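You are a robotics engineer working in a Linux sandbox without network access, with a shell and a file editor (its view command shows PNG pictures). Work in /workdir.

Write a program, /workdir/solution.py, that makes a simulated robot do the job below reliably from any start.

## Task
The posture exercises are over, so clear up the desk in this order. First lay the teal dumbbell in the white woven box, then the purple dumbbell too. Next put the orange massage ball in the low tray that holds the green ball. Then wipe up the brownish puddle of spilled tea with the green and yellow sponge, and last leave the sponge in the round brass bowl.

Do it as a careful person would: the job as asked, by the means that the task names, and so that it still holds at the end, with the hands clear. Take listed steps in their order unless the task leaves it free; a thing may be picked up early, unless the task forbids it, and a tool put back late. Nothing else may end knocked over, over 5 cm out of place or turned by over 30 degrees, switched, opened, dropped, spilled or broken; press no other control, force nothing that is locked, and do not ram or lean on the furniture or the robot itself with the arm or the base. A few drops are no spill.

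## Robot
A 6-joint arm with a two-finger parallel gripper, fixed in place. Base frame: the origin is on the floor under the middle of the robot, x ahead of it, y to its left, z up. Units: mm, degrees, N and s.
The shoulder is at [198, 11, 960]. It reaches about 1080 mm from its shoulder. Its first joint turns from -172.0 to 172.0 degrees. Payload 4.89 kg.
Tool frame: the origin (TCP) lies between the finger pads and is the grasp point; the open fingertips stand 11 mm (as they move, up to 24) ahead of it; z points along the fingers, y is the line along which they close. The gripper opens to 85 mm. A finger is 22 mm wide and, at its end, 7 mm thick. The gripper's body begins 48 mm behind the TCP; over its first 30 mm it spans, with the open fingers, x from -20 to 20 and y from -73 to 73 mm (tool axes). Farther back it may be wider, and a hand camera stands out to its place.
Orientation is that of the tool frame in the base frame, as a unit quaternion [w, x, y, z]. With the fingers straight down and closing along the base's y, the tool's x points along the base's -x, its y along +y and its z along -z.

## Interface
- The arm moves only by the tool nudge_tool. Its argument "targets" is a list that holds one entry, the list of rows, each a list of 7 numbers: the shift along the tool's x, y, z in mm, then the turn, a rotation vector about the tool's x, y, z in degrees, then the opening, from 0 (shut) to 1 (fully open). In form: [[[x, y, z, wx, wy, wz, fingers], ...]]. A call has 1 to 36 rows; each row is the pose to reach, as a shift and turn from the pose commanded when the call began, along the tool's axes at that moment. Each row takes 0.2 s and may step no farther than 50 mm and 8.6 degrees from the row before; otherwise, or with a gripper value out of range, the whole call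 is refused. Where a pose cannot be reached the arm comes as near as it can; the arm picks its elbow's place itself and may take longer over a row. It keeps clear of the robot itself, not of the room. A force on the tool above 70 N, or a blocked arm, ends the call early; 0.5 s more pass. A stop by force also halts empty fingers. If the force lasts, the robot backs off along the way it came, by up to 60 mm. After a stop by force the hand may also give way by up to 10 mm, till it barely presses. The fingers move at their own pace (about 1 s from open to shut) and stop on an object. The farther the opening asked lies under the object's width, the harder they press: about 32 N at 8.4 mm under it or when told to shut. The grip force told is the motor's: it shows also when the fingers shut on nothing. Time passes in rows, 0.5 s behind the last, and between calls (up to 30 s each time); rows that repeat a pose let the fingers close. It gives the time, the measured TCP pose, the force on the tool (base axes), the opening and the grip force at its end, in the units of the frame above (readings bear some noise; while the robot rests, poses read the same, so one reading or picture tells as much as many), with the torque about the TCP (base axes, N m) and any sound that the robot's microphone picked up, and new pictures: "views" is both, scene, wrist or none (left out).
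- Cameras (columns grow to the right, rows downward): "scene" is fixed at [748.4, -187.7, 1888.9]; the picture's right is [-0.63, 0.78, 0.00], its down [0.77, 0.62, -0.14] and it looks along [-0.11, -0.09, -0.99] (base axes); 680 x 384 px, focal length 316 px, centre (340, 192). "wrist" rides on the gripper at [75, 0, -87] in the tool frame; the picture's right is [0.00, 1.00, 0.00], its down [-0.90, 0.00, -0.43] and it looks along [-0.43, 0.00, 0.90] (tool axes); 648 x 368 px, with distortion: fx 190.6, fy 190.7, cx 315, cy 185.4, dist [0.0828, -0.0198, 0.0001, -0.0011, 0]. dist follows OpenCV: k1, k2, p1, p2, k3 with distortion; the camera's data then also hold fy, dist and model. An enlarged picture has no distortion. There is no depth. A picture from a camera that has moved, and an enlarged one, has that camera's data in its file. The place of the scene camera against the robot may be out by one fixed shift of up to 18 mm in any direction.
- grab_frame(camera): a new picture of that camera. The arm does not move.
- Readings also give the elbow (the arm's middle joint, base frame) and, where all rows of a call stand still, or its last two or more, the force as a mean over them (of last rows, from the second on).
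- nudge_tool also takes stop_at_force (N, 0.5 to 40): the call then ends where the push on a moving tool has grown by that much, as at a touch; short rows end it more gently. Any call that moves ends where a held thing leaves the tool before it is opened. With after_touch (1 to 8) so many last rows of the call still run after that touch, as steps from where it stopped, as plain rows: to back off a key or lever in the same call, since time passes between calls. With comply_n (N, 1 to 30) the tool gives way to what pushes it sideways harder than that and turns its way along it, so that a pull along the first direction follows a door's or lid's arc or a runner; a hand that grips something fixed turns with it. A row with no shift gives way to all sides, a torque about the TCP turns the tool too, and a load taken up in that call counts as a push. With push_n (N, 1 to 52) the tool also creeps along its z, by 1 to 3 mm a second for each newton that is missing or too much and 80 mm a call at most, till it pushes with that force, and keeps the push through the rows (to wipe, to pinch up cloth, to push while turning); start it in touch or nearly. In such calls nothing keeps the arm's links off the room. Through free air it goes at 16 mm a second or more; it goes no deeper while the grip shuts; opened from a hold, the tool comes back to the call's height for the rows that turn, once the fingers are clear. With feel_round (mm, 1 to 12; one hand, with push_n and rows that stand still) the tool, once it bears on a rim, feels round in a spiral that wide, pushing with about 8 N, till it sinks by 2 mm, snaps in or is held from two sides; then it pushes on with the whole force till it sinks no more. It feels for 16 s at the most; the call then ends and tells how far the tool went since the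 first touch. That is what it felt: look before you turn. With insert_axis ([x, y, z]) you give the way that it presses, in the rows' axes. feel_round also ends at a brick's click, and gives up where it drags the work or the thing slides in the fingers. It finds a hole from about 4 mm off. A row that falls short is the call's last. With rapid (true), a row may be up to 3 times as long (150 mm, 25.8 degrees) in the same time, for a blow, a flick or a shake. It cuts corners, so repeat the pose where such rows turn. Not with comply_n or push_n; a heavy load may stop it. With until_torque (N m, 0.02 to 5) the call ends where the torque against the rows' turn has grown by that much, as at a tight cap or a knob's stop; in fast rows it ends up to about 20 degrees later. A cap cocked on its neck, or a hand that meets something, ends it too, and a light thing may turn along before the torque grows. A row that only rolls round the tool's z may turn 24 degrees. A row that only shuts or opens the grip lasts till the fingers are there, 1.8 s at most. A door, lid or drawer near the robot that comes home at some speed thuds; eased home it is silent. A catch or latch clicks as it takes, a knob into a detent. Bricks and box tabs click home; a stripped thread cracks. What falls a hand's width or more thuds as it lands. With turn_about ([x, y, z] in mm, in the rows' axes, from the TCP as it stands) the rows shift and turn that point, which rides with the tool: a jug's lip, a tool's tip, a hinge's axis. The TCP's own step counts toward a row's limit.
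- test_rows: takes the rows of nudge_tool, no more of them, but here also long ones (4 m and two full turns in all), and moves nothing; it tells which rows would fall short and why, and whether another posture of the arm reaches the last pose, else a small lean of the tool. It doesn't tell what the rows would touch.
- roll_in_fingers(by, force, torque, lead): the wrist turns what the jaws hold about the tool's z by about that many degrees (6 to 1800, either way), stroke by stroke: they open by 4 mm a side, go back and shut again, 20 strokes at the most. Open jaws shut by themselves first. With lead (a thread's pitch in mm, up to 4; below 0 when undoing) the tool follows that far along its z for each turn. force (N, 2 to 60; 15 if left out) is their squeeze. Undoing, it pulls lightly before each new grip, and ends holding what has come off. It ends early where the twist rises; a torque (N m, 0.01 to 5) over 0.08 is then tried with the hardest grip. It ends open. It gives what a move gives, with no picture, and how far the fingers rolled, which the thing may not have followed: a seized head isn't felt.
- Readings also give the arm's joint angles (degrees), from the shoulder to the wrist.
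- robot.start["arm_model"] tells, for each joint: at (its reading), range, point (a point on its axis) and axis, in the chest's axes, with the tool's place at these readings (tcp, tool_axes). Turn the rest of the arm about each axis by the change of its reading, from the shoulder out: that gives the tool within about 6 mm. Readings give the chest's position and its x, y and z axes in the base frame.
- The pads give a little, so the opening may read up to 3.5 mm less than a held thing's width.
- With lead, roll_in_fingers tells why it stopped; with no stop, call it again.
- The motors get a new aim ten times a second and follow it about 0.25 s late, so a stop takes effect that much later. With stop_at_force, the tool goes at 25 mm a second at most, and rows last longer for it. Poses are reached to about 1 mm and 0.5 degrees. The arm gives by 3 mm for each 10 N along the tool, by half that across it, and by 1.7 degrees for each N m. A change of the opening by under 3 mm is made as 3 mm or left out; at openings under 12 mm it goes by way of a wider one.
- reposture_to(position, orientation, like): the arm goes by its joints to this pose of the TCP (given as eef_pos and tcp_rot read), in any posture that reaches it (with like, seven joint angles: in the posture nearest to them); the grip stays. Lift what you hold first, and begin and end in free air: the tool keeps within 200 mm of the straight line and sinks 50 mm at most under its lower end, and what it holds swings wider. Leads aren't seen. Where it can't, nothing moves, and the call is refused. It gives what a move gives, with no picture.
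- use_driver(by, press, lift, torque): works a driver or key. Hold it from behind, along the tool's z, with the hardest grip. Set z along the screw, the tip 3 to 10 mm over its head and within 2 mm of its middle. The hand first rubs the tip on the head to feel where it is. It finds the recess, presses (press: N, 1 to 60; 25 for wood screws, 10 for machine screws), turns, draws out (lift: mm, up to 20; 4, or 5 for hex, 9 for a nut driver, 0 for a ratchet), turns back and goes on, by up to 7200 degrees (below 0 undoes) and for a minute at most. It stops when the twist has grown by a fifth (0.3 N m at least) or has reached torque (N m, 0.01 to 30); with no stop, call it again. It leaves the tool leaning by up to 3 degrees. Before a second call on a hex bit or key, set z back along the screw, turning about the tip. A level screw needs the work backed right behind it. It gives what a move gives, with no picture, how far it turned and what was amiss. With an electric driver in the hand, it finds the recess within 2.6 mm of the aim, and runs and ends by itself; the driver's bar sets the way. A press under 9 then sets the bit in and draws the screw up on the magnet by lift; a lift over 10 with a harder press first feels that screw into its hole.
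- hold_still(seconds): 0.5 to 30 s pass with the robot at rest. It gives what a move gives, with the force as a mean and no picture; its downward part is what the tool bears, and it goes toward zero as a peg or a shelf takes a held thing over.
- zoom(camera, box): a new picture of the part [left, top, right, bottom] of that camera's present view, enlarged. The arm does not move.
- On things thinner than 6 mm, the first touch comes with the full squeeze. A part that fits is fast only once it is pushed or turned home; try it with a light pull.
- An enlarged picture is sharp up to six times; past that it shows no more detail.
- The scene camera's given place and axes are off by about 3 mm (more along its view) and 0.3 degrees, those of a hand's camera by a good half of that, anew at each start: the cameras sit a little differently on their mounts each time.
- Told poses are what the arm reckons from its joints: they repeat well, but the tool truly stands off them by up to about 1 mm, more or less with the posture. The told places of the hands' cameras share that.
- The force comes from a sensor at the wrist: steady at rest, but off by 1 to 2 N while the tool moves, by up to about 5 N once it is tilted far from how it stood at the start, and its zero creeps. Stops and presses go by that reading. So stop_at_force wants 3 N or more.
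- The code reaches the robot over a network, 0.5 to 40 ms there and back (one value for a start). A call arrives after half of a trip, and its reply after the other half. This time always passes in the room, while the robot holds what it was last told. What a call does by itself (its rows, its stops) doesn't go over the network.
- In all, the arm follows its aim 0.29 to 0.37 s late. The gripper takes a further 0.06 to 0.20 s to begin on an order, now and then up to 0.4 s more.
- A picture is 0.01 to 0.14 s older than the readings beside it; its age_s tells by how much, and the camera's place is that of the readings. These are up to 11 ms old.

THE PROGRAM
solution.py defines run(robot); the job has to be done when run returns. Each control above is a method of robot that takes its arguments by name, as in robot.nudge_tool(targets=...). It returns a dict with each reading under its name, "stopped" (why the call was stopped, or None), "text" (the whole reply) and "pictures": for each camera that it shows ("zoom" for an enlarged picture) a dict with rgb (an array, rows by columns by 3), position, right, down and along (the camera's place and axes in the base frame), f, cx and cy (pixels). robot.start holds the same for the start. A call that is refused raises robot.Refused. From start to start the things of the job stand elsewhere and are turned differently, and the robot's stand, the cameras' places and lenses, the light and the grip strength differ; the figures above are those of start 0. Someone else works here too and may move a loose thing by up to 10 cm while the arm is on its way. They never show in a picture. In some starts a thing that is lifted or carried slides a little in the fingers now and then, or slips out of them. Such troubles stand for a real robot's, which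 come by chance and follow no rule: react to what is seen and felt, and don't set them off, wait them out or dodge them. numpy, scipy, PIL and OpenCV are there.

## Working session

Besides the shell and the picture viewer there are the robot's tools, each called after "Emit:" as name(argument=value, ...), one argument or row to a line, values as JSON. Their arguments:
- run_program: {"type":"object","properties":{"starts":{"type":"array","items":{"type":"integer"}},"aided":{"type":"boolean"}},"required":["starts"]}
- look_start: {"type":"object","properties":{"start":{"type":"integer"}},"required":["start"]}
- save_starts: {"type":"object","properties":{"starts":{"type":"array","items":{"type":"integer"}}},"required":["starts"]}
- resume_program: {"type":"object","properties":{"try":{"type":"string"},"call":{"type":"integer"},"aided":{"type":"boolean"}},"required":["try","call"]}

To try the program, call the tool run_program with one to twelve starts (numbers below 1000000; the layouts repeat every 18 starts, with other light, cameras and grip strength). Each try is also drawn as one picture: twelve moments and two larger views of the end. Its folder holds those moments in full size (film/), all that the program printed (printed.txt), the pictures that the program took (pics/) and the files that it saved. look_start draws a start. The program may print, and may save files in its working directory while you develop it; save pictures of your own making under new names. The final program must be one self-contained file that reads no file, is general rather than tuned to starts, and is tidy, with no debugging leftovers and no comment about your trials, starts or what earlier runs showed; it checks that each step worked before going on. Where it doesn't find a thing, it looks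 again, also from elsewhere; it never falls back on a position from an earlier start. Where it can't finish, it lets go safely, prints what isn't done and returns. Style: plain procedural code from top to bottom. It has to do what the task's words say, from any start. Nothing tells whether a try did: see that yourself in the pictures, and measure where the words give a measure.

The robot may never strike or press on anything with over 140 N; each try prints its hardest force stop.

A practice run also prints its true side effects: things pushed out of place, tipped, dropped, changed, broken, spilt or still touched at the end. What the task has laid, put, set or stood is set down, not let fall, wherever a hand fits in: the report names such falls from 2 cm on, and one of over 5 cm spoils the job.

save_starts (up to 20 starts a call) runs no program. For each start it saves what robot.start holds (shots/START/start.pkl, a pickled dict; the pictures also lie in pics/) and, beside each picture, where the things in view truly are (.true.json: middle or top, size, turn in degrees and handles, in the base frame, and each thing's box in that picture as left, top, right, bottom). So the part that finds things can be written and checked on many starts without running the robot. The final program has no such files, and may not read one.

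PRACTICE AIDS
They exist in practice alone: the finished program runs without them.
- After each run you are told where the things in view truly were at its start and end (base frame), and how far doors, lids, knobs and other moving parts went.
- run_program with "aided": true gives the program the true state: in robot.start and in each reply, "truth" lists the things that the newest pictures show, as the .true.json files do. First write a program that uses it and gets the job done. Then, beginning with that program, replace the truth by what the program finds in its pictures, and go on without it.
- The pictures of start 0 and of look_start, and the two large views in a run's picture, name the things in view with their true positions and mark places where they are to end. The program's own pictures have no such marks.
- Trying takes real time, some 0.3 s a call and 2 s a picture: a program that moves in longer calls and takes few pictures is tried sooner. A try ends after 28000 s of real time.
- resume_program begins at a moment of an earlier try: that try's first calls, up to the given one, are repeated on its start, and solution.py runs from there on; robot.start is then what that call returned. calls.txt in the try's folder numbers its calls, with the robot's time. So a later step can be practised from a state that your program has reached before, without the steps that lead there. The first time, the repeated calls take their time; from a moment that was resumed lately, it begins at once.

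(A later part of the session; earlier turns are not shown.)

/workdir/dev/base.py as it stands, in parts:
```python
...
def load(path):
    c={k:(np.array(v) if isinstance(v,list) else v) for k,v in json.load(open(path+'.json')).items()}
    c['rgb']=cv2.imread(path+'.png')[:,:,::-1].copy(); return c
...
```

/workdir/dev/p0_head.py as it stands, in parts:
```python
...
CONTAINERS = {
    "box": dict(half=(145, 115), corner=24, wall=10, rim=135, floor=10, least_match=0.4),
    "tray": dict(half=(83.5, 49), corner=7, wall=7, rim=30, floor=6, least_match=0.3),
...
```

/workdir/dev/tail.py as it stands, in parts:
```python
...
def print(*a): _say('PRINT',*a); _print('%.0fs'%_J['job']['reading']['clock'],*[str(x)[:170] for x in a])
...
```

```bash
cd /workdir; cat dev/p4_task.py; cat dev/tail.py; cat dev/build.sh
```

```text
# ---------------------------------------------------------------- looking

def scene_view(job, around=None, half=0.0):
    """A view from the scene camera, corrected for its shift; enlarged if around is given."""
    if around is None:
        picture = job["robot"].grab_frame(camera="scene")["pictures"]["scene"]
    else:
        whole = job["scene"]
        rows, columns = whole["seen"].shape
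        size = half * whole["f"] / ((around - whole["position"]) @ whole["along"])
        u, v = np.clip(project(whole, around), size, [columns - size, rows - size])
        box = [int(max(u - size, 0)), int(max(v - size, 0)), int(u + size), int(v + size)]
        picture = job["robot"].zoom(camera="scene", box=box)["pictures"]["zoom"]
    view = prepare(picture)
    view["position"] += job["scene_shift"]
    return view


def wrist_view(job):
    view = prepare(job["robot"].grab_frame(camera="wrist")["pictures"]["wrist"])
    hide_hand(view, tool_pose(job), job["reading"]["finger_gap"])
    if job["held"]:
        measure_held(job, view)
    return view


def measure_held(job, view):
    """See how the held thing now sits in the fingers, then mark it as hiding what lies behind it."""
    name, pose = job["held"], held_pose(job)
    parts = convex_parts(name)
    count, labels = cv2.connectedComponents((colour_mask(view, name) & view["seen"]).astype(np.uint8))
    expected = silhouette(view, parts, pose)
    mask = np.isin(labels, [k for k in range(1, count) if expected[labels == k].mean() > 0.3])
    slack = {"dumbbell": (10, 2, 6, 10, 10, 2), "ball": (6, 6, 6, 0, 0, 0), "sponge": (6, 0, 0, 0, 0, 0)}
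    fitted = fit_outline(view, parts, mask, pose, slack[LOOSE[name]["shape"]])
    if agreement(view, parts, mask, fitted)[0] > 0.6:
        job["grasp"] = grasp_of(tool_pose(job), fitted)
    view["seen"] = view["seen"] & ~grow(mask, 4)


def locate_loose(job, view, name, near, radius):
    """Update a loose thing's pose from a view; returns the match, or None if it isn't seen well."""
    found = find_loose(view, name, job["desk"], near, radius)
    if found and container_of(job, found["pose"][0]):
        found = find_loose(view, name, level_at(job, found["pose"][0]), found["pose"][0], 60) or found
    if not found or found["quality"] < 0.5:
        return None
    job["things"][name] = found["pose"]
    return found


def locate_container(job, view, name, near, radius):
    """Update a container's pose from a view; tells whether it was seen well."""
    green = job["things"].get("green ball") if name == "tray" else None
    found = find_container(view, name, job["desk"], near, radius, green and green[0])
    if not found or found["quality"] < CONTAINERS[name]["least_match"] or found["share"] < 0.35:
        return False
    job["things"][name] = found["pose"]
    return True


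def update_nearby(job, view, first=None):
    """Follow up the loose things near the hand camera. Returns the match for the one named first, if any."""
    wanted = None
    for name in LOOSE:
        if name != job["held"] and name in job["things"]:
            before = job["things"][name]
            if name == first or np.linalg.norm(before[0][:2] - view["position"][:2]) < 330:
                found = locate_loose(job, view, name, before[0], 150)
                if name == first:
                    wanted = found
                elif found and (found["quality"] < 0.7 or found["share"] < 0.6):
                    job["things"][name] = before
    return wanted


def read_scene(job, view):
    """Find everything anew in a view of the whole desk."""
    middle = job["arm"]["base"] + [650, -150, 0]
    job["things"] = {}
    for name in ("box", "bowl"):
        locate_container(job, view, name, middle, 750)
    for name in LOOSE:
        if name != job["held"]:
            locate_loose(job, view, name, middle, 750)
    if "green ball" in job["things"]:
        green = job["things"]["green ball"][0]
        locate_container(job, scene_view(job, green, 190), "tray", green, 80)


def survey(job):
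    park(job)
    job["scene"] = scene_view(job)
    read_scene(job, job["scene"])


def look_from_above(job, place, height):
    """A view from the hand camera, held as nearly over a place as the arm can."""
    position = np.append(place[:2], job["desk"] + height)
    rotation = facing_outward(job, position)
    if job["held"]:
        rotation = tool_pose(job)[1]
    camera = position - rotation[:, 0] * [75, 75, 0]
    travel(job, (within_reach(job, camera, rotation), rotation))
    return wrist_view(job)


def search_views(job):
    """Views from the hand camera over all of the desk that is in reach."""
    for height, bearing in itertools.product((330, 240), (-18, 10, -46)):
        yield look_from_above(job, job["arm"]["base"] + turn("z", bearing) @ [620, 0, 0], height)


def make_known(job, names):
    """Look from other places for those of the things that the survey missed."""
    views = search_views(job)
    while missing := [name for name in names if name not in job["things"]]:
        view = next(views, None)
        if view is None:
            raise RuntimeError(f"the {missing[0]} is nowhere to be seen")
        for name in missing:
            if name in LOOSE:
                locate_loose(job, view, name, view["position"], 450)
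            elif name != "tray":
                locate_container(job, view, name, view["position"], 400)
            elif "green ball" in job["things"] or locate_loose(job, view, "green ball", view["position"], 450):
                locate_container(job, view, name, job["things"]["green ball"][0], 80)


def calibrate(job):
    """Measure the desk's height and the scene camera's shift with the hand camera."""
    rough = {name: job["things"][name] for name in LOOSE if name in job["things"] and name != "green ball"}
    if len(rough) < 2:
        return
    view = look_from_above(job, np.mean([pose[0] for pose in rough.values()], axis=0) - [30, 0, 0], 280)
    heights, shifts = [], []
    for name, pose in rough.items():
        found = find_loose(view, name, job["desk"], pose[0], 60)
        if found and found["quality"] > 0.7:
            shifts.append((found["pose"][0] - pose[0]) * [1, 1, 0])
            if LOOSE[name]["shape"] == "dumbbell" and found["share"] > 0.85:
                free = fit_outline(view, convex_parts(name), found["mask"], found["pose"], (30, 30, 30, 0, 0, 10))
                heights.append(free[0][2] - LOOSE[name]["rest"])
    job["measured_desk"] = heights
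    if len(shifts) >= 2:
        change = np.median(shifts, axis=0)
        job["scene_shift"] = job["scene_shift"] + change
        job["scene"]["position"] += change
        job["things"] = {name: (pose[0] + change, pose[1]) for name, pose in job["things"].items()}


# ---------------------------------------------------------------- taking and laying down

def take(job, name, container):
    """Grasp a thing in a way that suits the container, and lift it."""
    plan = plan_grasp(job, name, container)
    for _ in range(8):
        if plan is None:
            raise RuntimeError(f"there is no room or reach to grasp the {name}")
        (position, rotation), gap = plan
        job["opening"] = float(gap)
        travel(job, (position - APPROACH * rotation[:, 2], rotation))
        view = wrist_view(job)
        found = update_nearby(job, view, name)
        if not found:
            raise RuntimeError(f"the {name} is not where it was")
        settle_pose(job, view, name, found)
        plan = plan_grasp(job, name, container)
        if plan and is_at(job, (plan[0][0] - APPROACH * plan[0][1][:, 2], plan[0][1]), 12, 5):
            break
    else:
        raise RuntimeError(f"the {name} keeps changing its place")
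    (position, rotation), gap = plan
    job["opening"] = float(gap)
    glide(job, (position - 70 * rotation[:, 2], rotation), 20)
    planned = job["things"][name]
    if not update_nearby(job, wrist_view(job), name) or np.linalg.norm(job["things"][name][0] - planned[0]) > 9:
        raise RuntimeError(f"the {name} has moved")
    if glide(job, (position, rotation), 5, eased=False, stop_at_force=7):
        raise RuntimeError(f"the hand touched something on its way to the {name}")
    set_fingers(job, SPONGE_SQUEEZE if name == "sponge" else 0)
    grasp = grasp_of(tool_pose(job), planned)
    if LOOSE[name]["shape"] == "ball":
        grasp = (TOOL_DOWN @ grasp[1].T @ grasp[0], TOOL_DOWN)
    # The fingers draw the thing into the middle between them.
    closing = grasp[1][:, 1]
    job.update(held=name, grasp=(grasp[0] - closing * (grasp[0] @ closing), grasp[1]), origin=tool_pose(job))
    del job["things"][name]
    if not grip_is_full(job):
        raise RuntimeError(f"the fingers missed the {name}")
    shift(job, 30 * UP, 10)
    shift(job, 60 * UP)


def settle_pose(job, view, name, found):
    """Allow for a dumbbell that lies aslant on something, as it may after a fall."""
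    if LOOSE[name]["shape"] == "dumbbell":
        parts = convex_parts(name)
        free = fit_outline(view, parts, found["mask"], found["pose"], (30, 30, 30, 0, 20, 20))
        differs = free[0][2] - found["pose"][0][2] > 9 or abs(free[1][2, 0]) > 0.12
        if differs and agreement(view, parts, found["mask"], free)[0] > found["quality"] + 0.03:
            job["things"][name] = free


def lower_to_touch(job, position, rotation, early, force):
    """Lower the held thing till it rests; a touch more than early over the expected place is a setback."""
    touched = glide(job, (position + (early + 6) * UP, rotation), 5, eased=False, stop_at_force=force + 2)
    if not touched:
        touched = glide(job, (position - 14 * UP, rotation), 2, eased=False, stop_at_force=force)
    if not touched or tool_pose(job)[0][2] > position[2] + early:
        raise RuntimeError(f"the {job['held']} did not come to rest where it should")


def let_go(job):
    name, pose = job["held"], held_pose(job)
    job["held"] = None
    job["things"][name] = pose
    set_fingers(job, release_gap(name))
    shift(job, -RELEASE_BACK_OFF * tool_pose(job)[1][:, 2], 10)


def lay_in(job, container):
    """Carry the held thing over the container, measure both again, and set it down inside."""
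    name, lift = job["held"], hover_lift(container) * UP

    def plan():
        cost, pose = plan_set_down(job, name, container, resting_spots(job, name, container), job["grasp"])
        if cost > HOPELESS:
            raise RuntimeError(f"there is no room or reach for the {name} in the {container}")
        return pose

    position, rotation = plan()
    for _ in range(8):
        travel(job, (position + lift, rotation))
        for extra in (0, 70, 70):
            if extra:
                shift(job, extra * UP)
            view = wrist_view(job)
            update_nearby(job, view)
            if locate_container(job, view, container, job["things"][container][0], 125):
                break
        else:
            raise RuntimeError(f"the {container} is not where it was")
        position, rotation = plan()
        if is_at(job, (position + lift + (tool_pose(job)[0] - position - lift) * UP, rotation), 15, 6):
            break
    else:
        raise RuntimeError(f"the {container} keeps changing its place")
    travel(job, (position + lift, rotation))
    early = 30 if container == "bowl" else 12
    lower_to_touch(job, position, rotation, early, 6 if container == "box" else 3)
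    let_go(job)
    shift(job, lift + 20 * UP)
    if not update_nearby(job, wrist_view(job), name) or container_of(job, job["things"][name][0]) != container:
        raise RuntimeError(f"the {name} is not seen in the {container}")


def recover(job):
    """After a setback: see whether anything is still held, and draw the hand up into free air."""
    rest(job, 2)
    if job["held"] and not grip_is_full(job):
        job["held"] = None
        job["opening"] = max(job["opening"], job["reading"]["finger_gap"])
    position, rotation = tool_pose(job)
    try:
        if position[2] < job["desk"] + 100 and not job["held"]:
            shift(job, -RELEASE_BACK_OFF * rotation[:, 2], 10)
        shift(job, max(job["desk"] + 205 - tool_pose(job)[0][2], 0) * UP)
    except RuntimeError as setback:
        print("while drawing back:", setback)


def put_back(job):
    """Set a thing that can't be put away down where it was taken from."""
    position, rotation = job["origin"]
    travel(job, (position + 150 * UP, rotation))
    glide(job, (position - 10 * UP, rotation), 4, eased=False, stop_at_force=4)
    let_go(job)
    shift(job, 150 * UP)


def lies_in(job, name, container):
    return name in job["things"] and container_of(job, job["things"][name][0]) == container


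def put_away(job, name, container):
    if job["held"] != name:
        make_known(job, [container, name])
        if lies_in(job, name, container):
            return
        take(job, name, container)
    make_known(job, [container])
    lay_in(job, container)


# ---------------------------------------------------------------- wiping

def locate_tea(job):
    """Find the puddle, with the scene camera or else with the hand camera."""
    middle = job["arm"]["base"] + [650, -150, 0]
    for view in itertools.chain([job["scene"]], search_views(job)):
        wet = find_puddle(view, job["desk"], middle, 700)
        if wet is not None:
            job.update(wet=wet, wiped=wet, room=desk_room(view, job["desk"], wet.mean(axis=0)))
            return
    raise RuntimeError("the puddle is nowhere to be seen")


def tea_left(job, view):
    """The places near the wiped ones at which this view still shows tea."""
    centre = (job["wiped"].min(axis=0) + job["wiped"].max(axis=0)) / 2
    left = [np.empty((0, 2))]
    for patch in tan_patches(view, job["desk"], centre, np.ptp(job["wiped"], axis=0).max() / 2 + 110, 1.25):
        middle = patch["points"].mean(axis=0)
        on_desk = job["room"] is None or room_at(job["room"], middle) > 8
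        if patch["pale_share"] > 0.75 and on_desk and np.linalg.norm(job["wiped"] - middle, axis=1).min() < 80:
            left.append(patch["points"])
    return np.vstack(left)


def wipe_stroke(job, rotation, start, end):
    """Press the sponge on the desk at start and draw it to end."""
    offset, tool = rotation @ job["grasp"][0], rotation @ job["grasp"][1]
    travel(job, (start + offset + 90 * UP, tool))
    glide(job, (start + offset + 28 * UP, tool), 20)
    rest(job, 0.5)
    unloaded = job["reading"]["force"][2]
    fingers = np.vstack(hand_parts(SPONGE_SQUEEZE)[:2])
    lowest = job["desk"] + 5 - (fingers[:, :3] @ tool[2] - fingers[:, 3]).min()
    glide(job, (np.append((start + offset)[:2], lowest), tool), 2.5, eased=False, stop_at_force=4)
    for _ in range(4):
        rest(job, 0.5)
        missing = WIPING_FORCE - (job["reading"]["force"][2] - unloaded)
        deeper = min(missing, 3, tool_pose(job)[0][2] - lowest)
        if deeper < 0.7:
            break
        shift(job, -deeper * UP)
    if missing > WIPING_FORCE - 2:
        raise RuntimeError("the sponge does not bear on the desk")
    shift(job, end - start, 5, eased=False)
    shift(job, 90 * UP)


def wipe_up(job):
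    """Wipe, look and wipe again, till the whole place has had two passes and no tea is seen."""
    if job["wet"] is None:
        locate_tea(job)
    if job["held"] != "sponge":
        make_known(job, ["bowl", "sponge"])
        take(job, "sponge", "bowl")
    direction = None
    for _ in range(8):
        centre = (job["wiped"].min(axis=0) + job["wiped"].max(axis=0)) / 2
        view = look_from_above(job, centre, 230)
        update_nearby(job, view)
        for name in ("bowl", "tray"):
            if name in job["things"] and np.linalg.norm(job["things"][name][0][:2] - centre) < 330:
                locate_container(job, view, name, job["things"][name][0], 125)
        wet = np.vstack([tea_left(job, view), job["wet"]])
        if not len(wet):
            return
        job["wiped"] = np.vstack([job["wiped"], wet])
        plan = plan_strokes(job, wet, direction)
        if plan is None:
            raise RuntimeError("the puddle is out of reach")
        rotation, direction, strokes = plan
        for start, end in strokes:
            wipe_stroke(job, rotation, start, end)
        job["passes"] += 1
        job["wet"] = job["wiped"] if job["passes"] < 2 else np.empty((0, 2))
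    raise RuntimeError("some tea stays on the desk")


# ---------------------------------------------------------------- the job

def attempt(job, words, step, *arguments):
    """Do one step; after each setback draw back, look at everything anew and try again."""
    for tries in range(6):
        try:
            if tries:
                survey(job)
            step(job, *arguments)
            return True
        except (RuntimeError, job["robot"].Refused) as setback:
            print(f"{words}: {setback}")
            recover(job)
    return False


def run(robot):
    job = dict(robot=robot, reading=robot.start, arm=arm_geometry(robot.start), opening=FULL_GAP, held=None, grasp=None,
               desk=USUAL_DESK_HEIGHT, scene_shift=np.zeros(3), things={}, wet=None, room=None, passes=0)
    survey(job)
    calibrate(job)
    steps = [("lay the teal dumbbell in the box", put_away, "teal dumbbell", "box"),
             ("lay the purple dumbbell in the box", put_away, "purple dumbbell", "box"),
             ("put the orange ball in the tray", put_away, "orange ball", "tray"),
             ("wipe up the tea", wipe_up),
             ("leave the sponge in the bowl", put_away, "sponge", "bowl")]
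    undone = []
    for words, step, *arguments in steps:
        if not attempt(job, words, step, *arguments):
            undone.append(words)
            if job["held"] and step is not wipe_up:
                put_back(job)
    survey(job)
    print("Not done: " + "; ".join(undone) if undone else "Done.")


# ======== development wrapper ========
import time as _time, pickle as _pickle, traceback as _tb
np.set_printoptions(precision=1, suppress=True, linewidth=200)
_LOG=[]; _J={}; _T={}; _V=[]
def _say(*a):
    j=_J.get('job'); _LOG.append('%5.1f '%(j['reading']['clock'] if j else 0)+' '.join(str(x) for x in a))
def _truth(L):
    for t in L or []:
        n=t['name']; p=np.array(t.get('centre',t.get('top',[0,0,0])),float); y=t.get('yaw',0)
        if n=='dumbbell': n='teal dumbbell' if max(t['size'])>180 else 'purple dumbbell'
        elif n=='massage ball':
            if 'orange ball' not in _T: n='orange ball'
            elif 'green ball' not in _T and np.linalg.norm(p-_T['orange ball'][0])>20 and abs(p[2]-752)<3 and 'tray' in _T and np.linalg.norm(p-_T['tray'][0])<70: n='green ball'
            elif 'green ball' in _T and np.linalg.norm(p-_T['green ball'][0])<20: n='green ball'
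            else: n='orange ball'
        elif n=='sponge' and 'corners' in t:
            c=np.array(t['corners'])[:,:2]; a,b=c[1]-c[0],c[2]-c[1]; a=a if a@a>b@b else b; y=np.degrees(np.arctan2(a[1],a[0]))
        n={'woven box':'box','ball tray':'tray','medium metal bowl':'bowl'}.get(n,n)
        if n in LOOSE or n in CONTAINERS:
            j=_J.get('job')
            if n in _T and j and j['held']!=n and np.linalg.norm(p[:2]-_T[n][0][:2])>4 and (n not in j['things'] or np.linalg.norm(p[:2]-j['things'][n][0][:2])>8): _say('TRUTH MOVED',n,_T[n][0],'->',p)
            _T[n]=(p,y,t.get('tilt',0))
def _err(n,pose):
    if n not in _T: return ''
    d=pose[0]-_T[n][0]
    return 'err %s'%(d if n in LOOSE else d[:2])+('' if 'ball' in n or n=='bowl' else ' %.1f tilt %s'%((heading(pose[1])-_T[n][1]+90)%180-90,_T[n][2]))
class _R:
    def __init__(s,r): s.r=r; s.start=r.start; s.Refused=r.Refused; s.n=0; _truth(r.start.get('truth'))
    def __getattr__(s,k):
        def f(**kw):
            out=getattr(s.r,k)(**kw); s.n+=1; _truth(out.get('truth'))
            if out.get('pictures'):
                j=_J['job']; _V.append(dict(call=s.n,pic=next(iter(out['pictures'].values())),cam=kw.get('camera'),T=dict(_T),job={a:(dict(b) if a=='things' else b) for a,b in j.items() if a not in('robot','scene','reading','room')},reading={a:b for a,b in j['reading'].items() if a not in('pictures',)}))
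            if out.get('stopped'): _say('#%d STOP'%s.n,out['stopped'][:130],out['eef_pos'],'F',out['force'],'gap',out['finger_gap'],out['gripper_force'])
            for key in out:
                if 'reach' in key: _say('#%d SHORT'%s.n,key,out[key])
            return out
        return f
def _wrap(name,after):
    f=globals()[name]
    def g(*a,**k):
        if a and isinstance(a[0],dict) and 'robot' in a[0]: _J['job']=a[0]
        t=_time.process_time(); r=f(*a,**k); after(r,_time.process_time()-t,*a); return r
    globals()[name]=g
def _n(): return '#%d'%_J['job']['robot'].n
def _pl(job,pose): return 'at %s lean %.0f j6 %.0f spare %.0f'%(pose[0],lean_of(pose[1]),posture(job,*pose)[2],posture(job,*pose)[0])
_wrap('park',lambda *a:None)
_wrap('locate_loose',lambda r,t,job,v,n,*a:_say(_n(),' loose',n,*(('q %.2f s %.2f'%(r['quality'],r['share']),r['pose'][0],_err(n,r['pose'])) if r else ('-',))))
_wrap('find_container',lambda r,t,v,n,*a:_say(_n(),' cont',n,*(('q %.2f s %.2f'%(r['quality'],r['share']),r['pose'][0],_err(n,r['pose'])) if r else ('-',))))
_wrap('measure_held',lambda r,t,job,v:_say(_n(),' held',job['held'],'in tool',-job['grasp'][0]@job['grasp'][1],'rot',spin_of(job['grasp'][1]@TOOL_DOWN),_err(job['held'],held_pose(job)),'gap',job['reading']['finger_gap'],job['reading']['gripper_force'],'F',job['reading']['force']))
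_wrap('plan_grasp',lambda r,t,job,n,c:_say('plan grasp',n,r and _pl(job,r[0]),r and r[1],'%.1fs'%t))
_wrap('calibrate',lambda r,t,job:_say('calib',job['scene_shift'],job['desk'],job.get('measured_desk')))
_wrap('lower_to_touch',lambda r,t,job,p,R,*a:_say(_n(),'touch',_pl(job,(p,R)),'dz %.1f'%(tool_pose(job)[0][2]-p[2]),'F',job['reading']['force']))
_wrap('set_fingers',lambda r,t,job,g:_say(_n(),'fingers',g,job['reading']['finger_gap'],job['reading']['gripper_force'],'F',job['reading']['force'],job['reading']['eef_pos']))
_wrap('plan_strokes',lambda r,t,job,w,d:_say('strokes',len(w),r and r[1],r and r[2][...,:2].reshape(-1,4).tolist().__len__(),r and r[2][...,:2].ravel()))
_wrap('tea_left',lambda r,t,job,v:_say(_n(),'tea left mm2',len(r)*1.56,r.mean(0) if len(r) else ''))
_wrap('wipe_stroke',lambda r,t,job,*a:_say(_n(),'stroke done',job['reading']['eef_pos'],job['reading']['gripper_force']))
_wrap('attempt',lambda r,t,job,w,*a:_say('==',w,r))
_print=print
def print(*a): _say('PRINT',*a); _print('%.0fs'%_J['job']['reading']['clock'],*[str(x)[:170] for x in a])
_run=run
def run(robot):
    try: _run(_R(robot))
    except Exception: _say(_tb.format_exc()); raise
    finally:
        open('log.txt','w').write('\n'.join(_LOG)+'\n'); _pickle.dump(_V,open('views.pkl','wb'))
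cd /workdir; cat dev/p0_head.py dev/p1_vision.py dev/p2_plan.py dev/p3_move.py dev/p4_task.py > dev/clean.py
if [ "$1" = clean ]; then cp dev/clean.py solution.py; else cat dev/clean.py dev/tail.py > solution.py; fi
python3 -m py_compile solution.py && wc -l solution.py
```

```bash
cd /workdir; cat dev/ov.py; ls runs; ls runs/007*; python3 - <<'E'
import json,glob
t=json.load(open(sorted(glob.glob('shots/0/pics/*scene.true.json'))[0]))
for x in (t if isinstance(t,list) else t.get('things',t)): print(x)
E
```

```text
import sys,pickle
exec(open('dev/clean.py').read())
def getview(e):
    v=prepare(e['pic']); job=dict(e['job']); job['things']=dict(job['things']); job['reading']=e['reading']
    if e['cam']=='wrist':
        hide_hand(v,tool_pose(job),job['reading']['finger_gap'])
        if job['held']: measure_held(job,v)
    else: v['position']+=job['scene_shift']
    return job,v
def draw(e,refit=True):
    job,v=getview(e)
    im=np.clip(v['rgb'][:,:,::-1]*210,0,255).astype('u1').copy()
    cs,_=cv2.findContours(v['seen'].astype('u1'),cv2.RETR_LIST,cv2.CHAIN_APPROX_NONE); cv2.drawContours(im,cs,-1,(0,255,255),1)
    def rim(n,pose,col):
        L=rounded_rectangle(CONTAINERS[n]['half'],CONTAINERS[n]['corner'],8); P=pose[0]+np.c_[L,np.full(len(L),CONTAINERS[n]['rim']-.3*CONTAINERS[n]['wall'])]@pose[1].T
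        for u in project(v,P): cv2.circle(im,tuple(np.clip(u,-9,999).round().astype(int)),1,col,-1)
    for n in CONTAINERS:
        if n in e['T']: rim(n,(np.append(e['T'][n][0][:2],715),turn('z',e['T'][n][1])),(0,200,0))
        if refit and n in job['things'] and np.linalg.norm(job['things'][n][0][:2]-v['position'][:2])<220 and e['cam']=='wrist':
            g=job['things'].get('green ball') if n=='tray' else None
            f=find_container(v,n,715,job['things'][n][0],125,g and g[0])
            if f: rim(n,f['pose'],(0,0,255))
    if job['held'] and e['cam']=='wrist':
        for o in outlines(v,convex_parts(job['held']),held_pose(job)): cv2.polylines(im,[np.clip(o,-999,1999).astype('i4')],True,(255,0,0),1)
    cv2.putText(im,'#%d'%e['call'],(5,20),0,.6,(0,0,255),2); return cv2.resize(im,(648,368))
if __name__=='__main__':
    ims=[]
    for a in sys.argv[1:]:
        run_,calls=a.split(':'); import glob
        V=pickle.load(open(glob.glob(f'runs/{int(run_):03d}_*/views.pkl')[0],'rb'))
        ims+=[draw(next(e for e in V if e['call']==int(c))) for c in calls.split(',')]
    while len(ims)%2: ims.append(0*ims[0])
    cv2.imwrite('dev/t.png',np.vstack([np.hstack(ims[i:i+2]) for i in range(0,len(ims),2)]))
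002_start0
003_start0
004_start0
005_start0
007_start0
calls.txt
film
film.png
log.txt
pics
printed.txt
solution.py
views.pkl
{'name': 'dumbbell', 'centre': [673.0, -210.0, 748.0], 'size': [187.0, 74.0, 65.0], 'yaw': 10.0, 'tilt': 0, 'foot_top_z': [715.0, 780.0], 'handles': [[673.0, -210.0, 748.0]], 'box': [325, 192, 366, 246]}
{'name': 'woven box', 'centre': [669.0, -585.0, 782.0], 'size': [300.0, 240.0, 135.0], 'yaw': -86.0, 'tilt': 0, 'foot_top_z': [715.0, 850.0], 'box': [210, 101, 317, 201]}
{'name': 'dumbbell', 'centre': [702.0, -370.0, 741.0], 'size': [168.0, 58.0, 52.0], 'yaw': -9.0, 'tilt': 0, 'foot_top_z': [715.0, 767.0], 'handles': [[702.0, -370.0, 741.0]], 'box': [285, 178, 329, 218]}
{'name': 'massage ball', 'centre': [776.0, -96.0, 746.0], 'size': [63.0, 63.0, 63.0], 'yaw': 72.0, 'tilt': 0, 'foot_top_z': [715.0, 778.0], 'box': [344, 253, 361, 271]}
{'name': 'ball tray', 'top': [905.0, -188.0, 721.0], 'size': [160.0, 90.0], 'yaw': -85.0}
{'name': 'sponge', 'centre': [636.0, -99.0, 731.0], 'corners': [[682.0, -126.0, 718.0], [679.0, -67.0, 718.0], [590.0, -71.0, 732.0], [593.0, -131.0, 718.0]], 'top_z': 747.0, 'box': [362, 215, 390, 246]}
{'name': 'medium metal bowl', 'centre': [859.0, 85.0, 748.0], 'size': [166.0, 162.0, 65.0], 'yaw': 33.0, 'tilt': 0, 'foot_top_z': [715.0, 780.0], 'box': [355, 291, 404, 342]}
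```

```bash
cd /workdir; cat runs/007*/log.txt | cut -c1-200
```

```text
  3.5 #2  cont box q 0.62 s 1.00 [ 680.5 -581.1  715. ] err [11.5  3.9] 0.5 tilt 0
  3.5 #2  cont bowl q 0.89 s 1.00 [868.5  80.7 715. ] err [ 9.5 -4.3]
  3.5 #2  loose teal dumbbell q 0.81 s 1.03 [ 685.3 -211.5  747.5] err [12.3 -1.5 -0.5] -0.0 tilt 0
  3.5 #2  loose purple dumbbell q 0.88 s 1.02 [ 714.2 -369.4  741. ] err [12.2  0.6  0. ] -0.9 tilt 0
  3.5 #2  loose orange ball q 0.76 s 1.12 [ 787.2 -100.2  746.5] err [11.2 -4.2  0.5]
  3.5 #2  loose green ball q 0.85 s 1.11 [ 919.1 -230.6  746.5] 
  3.5 #2  loose sponge q 0.86 s 1.08 [ 648.7 -101.9  731. ] err [12.7 -2.9  0. ] 1.0 tilt 0
  3.5 #3  cont tray q 0.81 s 1.00 [ 913.4 -190.   715. ] err [ 8.4 -2. ] 0.1 tilt 0
  8.9 calib [-11.6   3.8   0. ] 715.0 [np.float64(713.0199220502589), np.float64(717.736077675576)]
  8.9 plan grasp teal dumbbell at [ 674.7 -207.4  753.4] lean 10 j6 -38 spare 233 58.0 0.9s
 12.4 #7  loose teal dumbbell q 0.97 s 0.94 [ 673.1 -208.4  747.5] err [ 0.1  1.6 -0.5] 0.6 tilt 0
 12.4 #7  loose purple dumbbell q 0.97 s 0.90 [ 703.  -369.5  741. ] err [1.  0.5 0. ] -0.4 tilt 0
 12.4 #7  loose orange ball -
 12.4 #7  loose green ball q 0.84 s 0.47 [ 912.3 -225.8  752.5] err [3.3 2.2 0.5]
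 12.4 #7  loose sponge q 0.97 s 1.03 [634.7 -97.2 731. ] err [-1.3  1.8  0. ] 0.7 tilt 0
 12.4 plan grasp teal dumbbell at [ 674.1 -208.3  753.4] lean 10 j6 -38 spare 234 58.0 0.6s
 15.1 #9  loose teal dumbbell q 0.97 s 0.93 [ 672.7 -208.9  747.5] err [-0.3  1.1 -0.5] 0.8 tilt 0
 15.1 #9  loose purple dumbbell q 0.97 s 0.87 [ 703.7 -370.6  741. ] err [ 1.7 -0.6  0. ] -0.6 tilt 0
 15.1 #9  loose orange ball -
 15.1 #9  loose green ball -
 15.1 #9  loose sponge q 0.96 s 1.02 [633.9 -96.7 731. ] err [-2.1  2.3  0. ] 0.7 tilt 0
 21.4 #11 fingers 0 28.8 31.6 F [0.6, -2.8, 0.0] [675.0, -209.1, 753.5]
 30.9 #16  held teal dumbbell in tool [ 1.3 -0.2  4. ] rot [  15.6    0.2 -179. ] err [0.6 0.9 2.5] 0.3 tilt 0 gap 28.8 31.9 F [-0.2, 0.0, -19.5]
 30.9 #16  loose purple dumbbell q 0.63 s 0.80 [ 701.9 -366.8  741. ] err [-0.1  3.2  0. ] -0.4 tilt 0
 30.9 #16  cont box q 0.91 s 0.56 [ 669.2 -582.9  715. ] err [0.2 2.1] -0.3 tilt 0
 38.9 #19 STOP stopped in row 12: the force on the tool changed by as much as was asked; the commanded pose now lies on the row's line, as far al [667.7, -532.8, 761.7] F [0.6, 0.5, -17.1] gap 28.8 32
 41.9 #19 touch at [ 667.9 -532.7  760.7] lean 10 j6 -52 spare 79 dz 1.0 F [0.6, 0.5, -17.1]
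 44.9 #20 fingers 46 46.1 0.1 F [0.0, 0.0, 0.2] [667.7, -532.8, 761.7]
 49.9 #23  loose teal dumbbell q 0.94 s 0.96 [ 665.6 -531.9  757.5] err [0.6 2.1 1.5] 0.5 tilt 0
 49.9 #23  loose purple dumbbell q 0.80 s 0.90 [ 702.1 -366.9  741. ] err [0.1 3.1 0. ] 0.5 tilt 0
 49.9 == lay the teal dumbbell in the box True
 49.9 plan grasp purple dumbbell at [ 702.8 -362.5  753.2] lean 20 j6 -27 spare 208 58.0 0.6s
 53.3 #25  loose teal dumbbell -
 53.3 #25  loose purple dumbbell q 0.98 s 0.91 [ 702.  -367.8  741. ] err [-0.   2.2  0. ] -0.1 tilt 0
 53.3 #25  loose orange ball -
 53.3 #25  loose green ball -
 53.3 #25  loose sponge -
 53.3 plan grasp purple dumbbell at [ 702.7 -363.4  753.2] lean 20 j6 -26 spare 207 58.0 0.5s
 55.9 #27  loose teal dumbbell -
 55.9 #27  loose purple dumbbell q 0.97 s 0.89 [ 701.8 -368.4  741. ] err [-0.2  1.6  0. ] -0.0 tilt 0
 55.9 #27  loose orange ball -
 55.9 #27  loose green ball -
 55.9 #27  loose sponge -
 61.7 #29 fingers 0 28.8 31.9 F [-0.4, -0.1, 0.9] [702.1, -364.0, 753.9]
 70.0 #34  held purple dumbbell in tool [-0.3  0.8  9.1] rot [ -1.4 -27.8 176.6] err [-0.2  2.9  4.3] 1.7 tilt 0 gap 28.8 32.2 F [0.6, 0.6, -10.1]
 70.0 #34  loose teal dumbbell q 0.96 s 0.93 [ 666.  -531.5  757.5] err [1.  2.5 1.5] 0.8 tilt 0
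 70.0 #34  cont box q 0.86 s 0.35 [ 668.5 -583.2  715. ] err [-0.5  1.8] 0.3 tilt 0
 77.8 #37 STOP stopped in row 10: the force on the tool changed by as much as was asked; the commanded pose now lies on the row's line, as far al [672.0, -630.8, 763.0] F [0.0, 0.8, -9.1] gap 28.8 31.
 80.4 #37 touch at [ 672.5 -631.1  759. ] lean 18 j6 -40 spare 75 dz 4.0 F [0.0, 0.8, -9.1]
 82.5 #38 fingers 46 46.3 0.1 F [0.5, 0.3, -0.2] [672.1, -630.8, 763.0]
 87.5 #41  loose teal dumbbell q 0.95 s 0.95 [ 665.5 -531.5  757.5] err [0.5 2.5 1.5] 0.6 tilt 0
 87.5 #41  loose purple dumbbell q 0.95 s 0.92 [ 671.9 -632.1  751. ] err [-0.1  2.9  2. ] 0.8 tilt 0
 87.5 == lay the purple dumbbell in the box True
 87.5 plan grasp orange ball at [775.6 -96.4 750.5] lean 0 j6 -9 spare 198 85.0 0.2s
 92.9 #43  loose orange ball q 0.92 s 1.04 [775.9 -94.2 746.5] err [-0.1  1.8  0.5]
 92.9 #43  loose green ball q 0.95 s 0.58 [ 909.7 -226.1  752.5] err [0.7 1.9 0.5]
 92.9 #43  loose sponge q 0.96 s 0.49 [637.8 -98.1 731. ] err [1.8 0.9 0. ] 2.9 tilt 0
 92.9 plan grasp orange ball at [775.9 -94.2 750.5] lean 0 j6 -7 spare 198 85.0 0.2s
 95.1 #45  loose orange ball q 0.93 s 1.03 [775.6 -94.1 746.5] err [-0.4  1.9  0.5]
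 95.1 #45  loose green ball q 0.96 s 0.53 [ 911.4 -227.3  752.5] err [2.4 0.7 0.5]
 95.1 #45  loose sponge q 0.65 s 0.52 [ 651.3 -109.4  731. ] err [ 15.3 -10.4   0. ] 89.5 tilt 0
101.2 #47 fingers 0 58.1 30.0 F [0.3, 0.3, 0.3] [775.6, -94.3, 750.5]
106.9 #51  held orange ball in tool [-0.9 -0.   6.3] rot [0. 0. 0.] err [-0.   1.9 -0.2] gap 58.1 29.4 F [-0.1, 0.3, -1.4]
106.9 #51  loose green ball -
106.9 #51  loose sponge -
106.9 #51  cont tray q 0.81 s 0.63 [ 901.8 -180.8  715. ] err [-3.2  7.2] -1.1 tilt 0
112.2 #54 STOP stopped in row 13: the force on the tool changed by as much as was asked; the commanded pose now lies on the row's line, as far al [898.8, -147.9, 755.9] F [-0.2, 0.4, 0.5] gap 58.1 30.
115.3 #54 touch at [ 899.  -148.2  758.8] lean 0 j6 22 spare 66 dz -2.9 F [-0.2, 0.4, 0.5]
117.4 #55 fingers 72 72.5 0.0 F [-0.3, 0.4, 0.4] [898.8, -147.9, 755.9]
121.6 #58  loose orange ball q 0.98 s 1.04 [ 899.4 -147.1  752.5] err [0.4 2.9 0.5]
121.6 #58  loose green ball q 0.97 s 1.02 [ 909.4 -226.3  752.5] err [0.4 1.7 0.5]
121.6 #58  loose sponge -
121.6 == put the orange ball in the tray True
121.6 plan grasp sponge at [633.9 -96.7 749.9] lean 0 j6 -26 spare 341 85.0 0.2s
125.2 #60  loose sponge q 0.96 s 1.03 [634.5 -97.4 731. ] err [-1.5  1.6  0. ] 0.9 tilt 0
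125.2 plan grasp sponge at [634.5 -97.4 749.9] lean 0 j6 -26 spare 341 85.0 0.1s
127.2 #62  loose sponge q 0.95 s 1.02 [634.2 -97.8 731. ] err [-1.8  1.2  0. ] 0.8 tilt 0
133.3 #64 fingers 37.0 39.6 7.9 F [-0.1, 0.4, 5.3] [635.1, -97.9, 752.6]
139.4 #68  held sponge in tool [ 2.5  0.  21.6] rot [  -0.7    0.2 -180. ] err [-3.8  1.4  6.2] 0.2 tilt 0 gap 38.9 5.8 F [-0.2, -0.5, -0.4]
139.4 #68  loose orange ball q 0.95 s 1.05 [ 901.1 -149.7  752.5] err [2.1 0.3 0.5]
139.4 #68  cont bowl q 0.40 s 0.18 [867.5  98.  715. ] err [ 8.5 13. ]
139.4 #68 tea left mm2 5411.64 [658.8  48.5]
139.4 strokes 4265 270 2 [640.1 119.6 640.1 -23.7 678.2 119.6 678.2 -23.7]
144.6 #72 STOP stopped in row 13: the force on the tool changed by as much as was asked; the commanded pose now lies on the row's line, as far al [643.1, 119.8, 756.4] F [-0.4, -0.2, 2.6] gap 39.1 7.2
163.7 #81 stroke done [642.7, -23.2, 839.3] 6.0
168.7 #85 STOP stopped in row 13: the force on the tool changed by as much as was asked; the commanded pose now lies on the row's line, as far al [681.4, 119.7, 756.4] F [-0.1, -0.2, 2.4] gap 39.1 7.0
187.8 #94 stroke done [680.2, -23.6, 840.4] 6.3
189.9 #96  held sponge in tool [ 1.9  0.  21.6] rot [  -0.7    0.2 -180. ] err [-3.   1.   5.4] 0.5 tilt 0 gap 38.9 5.9 F [-0.2, -0.2, -0.6]
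189.9 #96  loose orange ball q 0.96 s 0.87 [ 900.8 -149.7  752.5] err [1.8 0.3 0.5]
189.9 #96  cont bowl q 0.52 s 0.22 [868.7  95.7 715. ] err [ 9.7 10.7]
189.9 #96 tea left mm2 0.0 
189.9 strokes 5061 270 2 [640.1 119.6 640.1 -23.7 678.2 119.6 678.2 -23.7]
195.1 #100 STOP stopped in row 13: the force on the tool changed by as much as was asked; the commanded pose now lies on the row's line, as far al [642.5, 119.5, 757.1] F [0.2, 0.1, 1.9] gap 39.1 6.6
215.3 #110 stroke done [642.1, -23.3, 838.8] 6.1
220.3 #114 STOP stopped in row 13: the force on the tool changed by as much as was asked; the commanded pose now lies on the row's line, as far al [679.8, 119.8, 756.4] F [-0.5, 0.1, 1.8] gap 39.1 7.2
239.5 #123 stroke done [679.8, -24.3, 840.6] 6.5
241.6 #125  held sponge in tool [ 2.   0.  21.6] rot [  -0.7    0.2 -180. ] err [-3.1  1.5  5.7] 0.5 tilt 0 gap 38.9 5.7 F [0.1, -0.4, -0.4]
241.6 #125  loose orange ball q 0.95 s 0.86 [ 900.8 -149.9  752.5] err [1.8 0.1 0.5]
241.6 #125  cont bowl q 0.54 s 0.22 [867.8  95.9 715. ] err [ 8.8 10.9]
241.6 #125 tea left mm2 0.0 
241.6 == wipe up the tea True
243.8 #127  held sponge in tool [ 3.7  0.  21.6] rot [  -0.7    0.2 -180. ] err [-5.2  1.5  5.6] 0.4 tilt 0 gap 38.9 5.6 F [0.0, -0.5, 0.0]
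243.8 #127  loose orange ball q 0.98 s 1.03 [ 900.2 -151.   752.5] err [ 1.2 -1.   0.5]
243.8 #127  cont bowl q 0.78 s 0.71 [854.3  88.6 715. ] err [-4.7  3.6]
248.2 #130 STOP stopped in row 16: the force on the tool changed by as much as was asked; the commanded pose now lies on the row's line, as far al [857.5, 88.3, 768.3] F [-0.1, 0.2, 1.8] gap 39.1 6.3
252.0 #130 touch at [857.9  88.7 759.6] lean 0 j6 -4 spare 118 dz 8.7 F [-0.1, 0.2, 1.8]
254.3 #131 fingers 72 72.0 0.1 F [-0.2, 0.1, 0.1] [857.6, 88.4, 768.3]
258.5 #134  loose orange ball q 0.97 s 1.04 [ 899.8 -149.7  752.5] err [0.8 0.3 0.5]
258.5 #134  loose sponge q 0.84 s 1.04 [857.4  86.5 738. ] err [-1.6  0.5 -9. ] 0.5 tilt 0
258.5 == leave the sponge in the bowl True
264.7 #136  cont box q 0.66 s 1.00 [ 669.5 -577.5  715. ] err [0.5 7.5] 0.5 tilt 0
264.7 #136  cont bowl q 0.93 s 1.00 [857.2  84.4 715. ] err [-1.8 -0.6]
264.7 #136  loose teal dumbbell q 0.88 s 1.02 [ 664.7 -526.4  757.5] err [-0.3  7.6  1.5] 0.2 tilt 0
264.7 #136  loose purple dumbbell q 0.93 s 1.00 [ 671.  -625.6  751. ] err [-1.   9.4  2. ] 0.8 tilt 0
264.7 #136  loose orange ball q 0.85 s 1.12 [ 898.7 -148.4  746.5] err [-0.3  1.6 -5.5]
264.7 #136  loose green ball q 0.88 s 1.13 [ 907.5 -226.3  746.5] err [-1.5  1.7 -5.5]
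264.7 #136  loose sponge q 0.93 s 1.08 [857.9  86.9 738. ] err [-1.1  0.9 -9. ] 1.0 tilt 0
264.7 #137  cont tray q 0.81 s 1.00 [ 901.8 -186.1  715. ] err [-3.2  1.9] 0.1 tilt 0
264.7 PRINT Done.
```

```bash
cd /workdir; sed -i 's/rim=135, floor=10,/rim=135, floor=8.5,/' dev/p0_head.py; sed -i 's/found\["share"\] < 0.35/found["share"] < 0.3/' dev/p4_task.py; sh dev/build.sh
```

```text
1298 solution.py
```

Emit:
run_program(
  starts=[1,2,3,4,5,6],
  aided=true,
)

```text
start 1: the program ran to its end; ended at 690 s after 318 calls; force stops 0; side effects: none; picture: runs/008_start1/film.png
truly, at the start (base frame, mm): dumbbell middle [667.0, -224.0, 748.0], turned -172.0 degrees; woven box middle [720.0, -600.0, 782.0], turned -90.0 degrees; dumbbell middle [750.0, -369.0, 741.0], turned 3.0 degrees; massage ball middle [801.0, -68.0, 746.0], turned -56.0 degrees; ball tray top [922.0, -198.0, 721.0], turned -89.0 degrees; sponge middle [645.0, -87.0, 731.0]; medium metal bowl middle [982.0, 89.0, 748.0], turned -2.0 degrees
truly, at the end (base frame, mm): dumbbell middle [722.0, -550.0, 756.0], turned -180.0 degrees; woven box middle [720.0, -600.0, 782.0], turned -90.0 degrees; dumbbell middle [732.0, -650.0, 749.0], turned -9.0 degrees; massage ball middle [924.0, -161.0, 752.0], turned 178.0 degrees; ball tray top [922.0, -198.0, 721.0], turned -89.0 degrees; sponge middle [981.0, 90.0, 746.0]; medium metal bowl middle [982.0, 89.0, 748.0], turned -2.0 degrees
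truly, parts that move: timer dial turns from 0 (shut) to 270 (open) degrees: 0 at the start, 0 to 0 on the way, 0 at the end; start key slides from 0 (shut) to 2 (open) mm: -0 at the start, -0 to -0 on the way, -0 at the end; left pedal turns from 0 (shut) to 360 (open) degrees: -0 at the start, -0 to -0 on the way, -0 at the end
16s lay the teal dumbbell in the box: the teal dumbbell has moved
104s lay the purple dumbbell in the box: the box keeps changing its place
219s put the orange ball in the tray: the tray keeps changing its place
304s put the orange ball in the tray: the tray keeps changing its place
393s put the orange ball in the tray: the tray keeps changing its place
477s put the orange ball in the tray: the tray keeps changing its place
689s Done.

start 2: the program ran to its end; ended at 347 s after 173 calls; force stops 0; side effects: none; picture: runs/008_start2/film.png
truly, at the start (base frame, mm): dumbbell middle [623.0, -209.0, 748.0], turned -12.0 degrees; woven box middle [670.0, -550.0, 782.0], turned -90.0 degrees; dumbbell middle [660.0, -320.0, 741.0], turned 0.0 degrees; massage ball middle [781.0, -73.0, 746.0], turned 84.0 degrees; ball tray top [910.0, -127.0, 721.0], turned 94.0 degrees; sponge middle [631.0, -73.0, 731.0]; medium metal bowl middle [837.0, 117.0, 748.0], turned 177.0 degrees
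truly, at the end (base frame, mm): dumbbell middle [672.0, -500.0, 756.0], turned 0.0 degrees; woven box middle [670.0, -550.0, 782.0], turned -90.0 degrees; dumbbell middle [671.0, -609.0, 749.0], turned -164.0 degrees; massage ball middle [914.0, -162.0, 752.0], turned 74.0 degrees; ball tray top [910.0, -127.0, 721.0], turned 94.0 degrees; sponge middle [837.0, 120.0, 747.0]; medium metal bowl middle [837.0, 117.0, 748.0], turned 177.0 degrees
truly, parts that move: timer dial turns from 0 (shut) to 270 (open) degrees: 0 at the start, 0 to 0 on the way, 0 at the end; start key slides from 0 (shut) to 2 (open) mm: -0 at the start, -0 to -0 on the way, -0 at the end; left pedal turns from 0 (shut) to 360 (open) degrees: -0 at the start, -0 to -0 on the way, -0 at the end
57s lay the purple dumbbell in the box: the purple dumbbell has moved
129s lay the purple dumbbell in the box: the box keeps changing its place
346s Done.

start 3: the program ran to its end; ended at 360 s after 189 calls; force stops 0; side effects: dumbbell was dropped, not set down; dumbbell was let fall 14 cm into its place; picture: runs/008_start3/film.png
truly, at the start (base frame, mm): dumbbell middle [660.0, -200.0, 748.0], turned 0.0 degrees; woven box middle [670.0, -550.0, 782.0], turned -90.0 degrees; dumbbell middle [635.0, -311.0, 741.0], turned 163.0 degrees; massage ball middle [723.0, 1.0, 746.0], turned 108.0 degrees; ball tray top [910.0, -120.0, 721.0], turned -90.0 degrees; sponge middle [647.0, -107.0, 731.0]; medium metal bowl middle [804.0, 153.0, 748.0], turned 88.0 degrees
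truly, at the end (base frame, mm): dumbbell middle [642.0, -293.0, 767.0], turned 46.0 degrees; woven box middle [670.0, -550.0, 782.0], turned -90.0 degrees; dumbbell middle [636.0, -310.0, 741.0], turned 152.0 degrees; massage ball middle [907.0, -81.0, 752.0], turned 118.0 degrees; ball tray top [910.0, -120.0, 721.0], turned -90.0 degrees; sponge middle [803.0, 154.0, 746.0]; medium metal bowl middle [804.0, 153.0, 748.0], turned 88.0 degrees
truly, parts that move: timer dial turns from 0 (shut) to 270 (open) degrees: 0 at the start, 0 to 0 on the way, 0 at the end; start key slides from 0 (shut) to 2 (open) mm: -0 at the start, -0 to -0 on the way, -0 at the end
28s lay the teal dumbbell in the box: stopped in row 8: the held thing left the tool; the commanded pose is now the measured one
47s lay the teal dumbbell in the box: the teal dumbbell has moved
69s lay the teal dumbbell in the box: the teal dumbbell has moved
92s lay the teal dumbbell in the box: the teal dumbbell has moved
114s lay the teal dumbbell in the box: the teal dumbbell has moved
136s lay the teal dumbbell in the box: the teal dumbbell has moved
141s lay the purple dumbbell in the box: there is no room or reach to grasp the purple dumbbell
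150s lay the purple dumbbell in the box: there is no room or reach to grasp the purple dumbbell
156s lay the purple dumbbell in the box: there is no room or reach to grasp the purple dumbbell
162s lay the purple dumbbell in the box: there is no room or reach to grasp the purple dumbbell
167s lay the purple dumbbell in the box: there is no room or reach to grasp the purple dumbbell
173s lay the purple dumbbell in the box: there is no room or reach to grasp the purple dumbbell
358s Not done: lay the teal dumbbell in the box; lay the purple dumbbell in the box

start 4: the program ran to its end; ended at 340 s after 170 calls; force stops 0; side effects: none; picture: runs/008_start4/film.png
truly, at the start (base frame, mm): dumbbell middle [675.0, -153.0, 748.0], turned 170.0 degrees; woven box middle [666.0, -485.0, 782.0], turned 85.0 degrees; dumbbell middle [632.0, -270.0, 741.0], turned -174.0 degrees; massage ball middle [750.0, 25.0, 746.0], turned 46.0 degrees; ball tray top [910.0, -70.0, 721.0], turned -90.0 degrees; sponge middle [579.0, -15.0, 731.0]; medium metal bowl middle [891.0, 204.0, 748.0], turned 127.0 degrees
truly, at the end (base frame, mm): dumbbell middle [669.0, -435.0, 756.0], turned 175.0 degrees; woven box middle [666.0, -485.0, 782.0], turned 85.0 degrees; dumbbell middle [672.0, -546.0, 749.0], turned 6.0 degrees; massage ball middle [913.0, -31.0, 752.0], turned 76.0 degrees; ball tray top [910.0, -70.0, 721.0], turned -90.0 degrees; sponge middle [887.0, 211.0, 747.0]; medium metal bowl middle [891.0, 204.0, 748.0], turned 127.0 degrees
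truly, parts that move: timer dial turns from 0 (shut) to 270 (open) degrees: 0 at the start, 0 to 0 on the way, 0 at the end; start key slides from 0 (shut) to 2 (open) mm: -0 at the start, -0 to -0 on the way, -0 at the end
63s lay the purple dumbbell in the box: stopped in row 5: the held thing left the tool; the commanded pose is now the measured one
339s Done.

start 5: the program ran to its end; ended at 348 s after 177 calls; force stops 0; side effects: none; picture: runs/008_start5/film.png
truly, at the start (base frame, mm): dumbbell middle [665.0, -173.0, 748.0], turned 173.0 degrees; woven box middle [620.0, -550.0, 782.0], turned -90.0 degrees; dumbbell middle [647.0, -306.0, 741.0], turned -6.0 degrees; massage ball middle [702.0, 19.0, 746.0], turned 102.0 degrees; sponge middle [574.0, -38.0, 731.0]; medium metal bowl middle [866.0, 187.0, 748.0], turned -2.0 degrees
truly, at the end (base frame, mm): dumbbell middle [619.0, -500.0, 756.0], turned 180.0 degrees; woven box middle [620.0, -550.0, 782.0], turned -90.0 degrees; dumbbell middle [629.0, -587.0, 749.0], turned 1.0 degrees; massage ball middle [857.0, -82.0, 752.0], turned 63.0 degrees; ball tray top [860.0, -120.0, 721.0], turned -90.0 degrees; sponge middle [866.0, 187.0, 746.0]; medium metal bowl middle [866.0, 187.0, 748.0], turned -2.0 degrees
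truly, parts that move: timer dial turns from 0 (shut) to 270 (open) degrees: 0 at the start, 0 to 0 on the way, 0 at the end; start key slides from 0 (shut) to 2 (open) mm: -0 at the start, -0 to -0 on the way, -0 at the end
24s lay the teal dumbbell in the box: stopped in row 5: the held thing left the tool; the commanded pose is now the measured one
94s lay the purple dumbbell in the box: stopped in row 4: the held thing left the tool; the commanded pose is now the measured one
134s lay the purple dumbbell in the box: the purple dumbbell did not come to rest where it should
347s Done.

start 6: the program ran to its end; ended at 641 s after 301 calls; force stops 0; side effects: none; picture: runs/008_start6/film.png
truly, at the start (base frame, mm): dumbbell middle [610.0, -200.0, 748.0], turned 0.0 degrees; woven box middle [620.0, -550.0, 782.0], turned -90.0 degrees; dumbbell middle [610.0, -320.0, 741.0], turned 0.0 degrees; massage ball middle [649.0, -116.0, 746.0], turned 96.0 degrees; ball tray top [839.0, -144.0, 721.0], turned 89.0 degrees; sponge middle [555.0, -13.0, 731.0]; medium metal bowl middle [809.0, 164.0, 748.0], turned 16.0 degrees
truly, at the end (base frame, mm): dumbbell middle [619.0, -500.0, 756.0], turned -1.0 degrees; woven box middle [620.0, -550.0, 782.0], turned -90.0 degrees; dumbbell middle [633.0, -591.0, 749.0], turned -177.0 degrees; massage ball middle [648.0, -115.0, 746.0], turned 96.0 degrees; ball tray top [839.0, -144.0, 721.0], turned 89.0 degrees; sponge middle [810.0, 168.0, 746.0]; medium metal bowl middle [809.0, 164.0, 748.0], turned 16.0 degrees
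truly, parts that move: timer dial turns from 0 (shut) to 270 (open) degrees: 0 at the start, 0 to 0 on the way, 0 at the end; start key slides from 0 (shut) to 2 (open) mm: -0 at the start, -0 to -0 on the way, -0 at the end
149s put the orange ball in the tray: the tray keeps changing its place
198s put the orange ball in the tray: the tray keeps changing its place
246s put the orange ball in the tray: the tray keeps changing its place
293s put the orange ball in the tray: the tray keeps changing its place
341s put the orange ball in the tray: the tray keeps changing its place
388s put the orange ball in the tray: the tray keeps changing its place
640s Not done: put the orange ball in the tray
```

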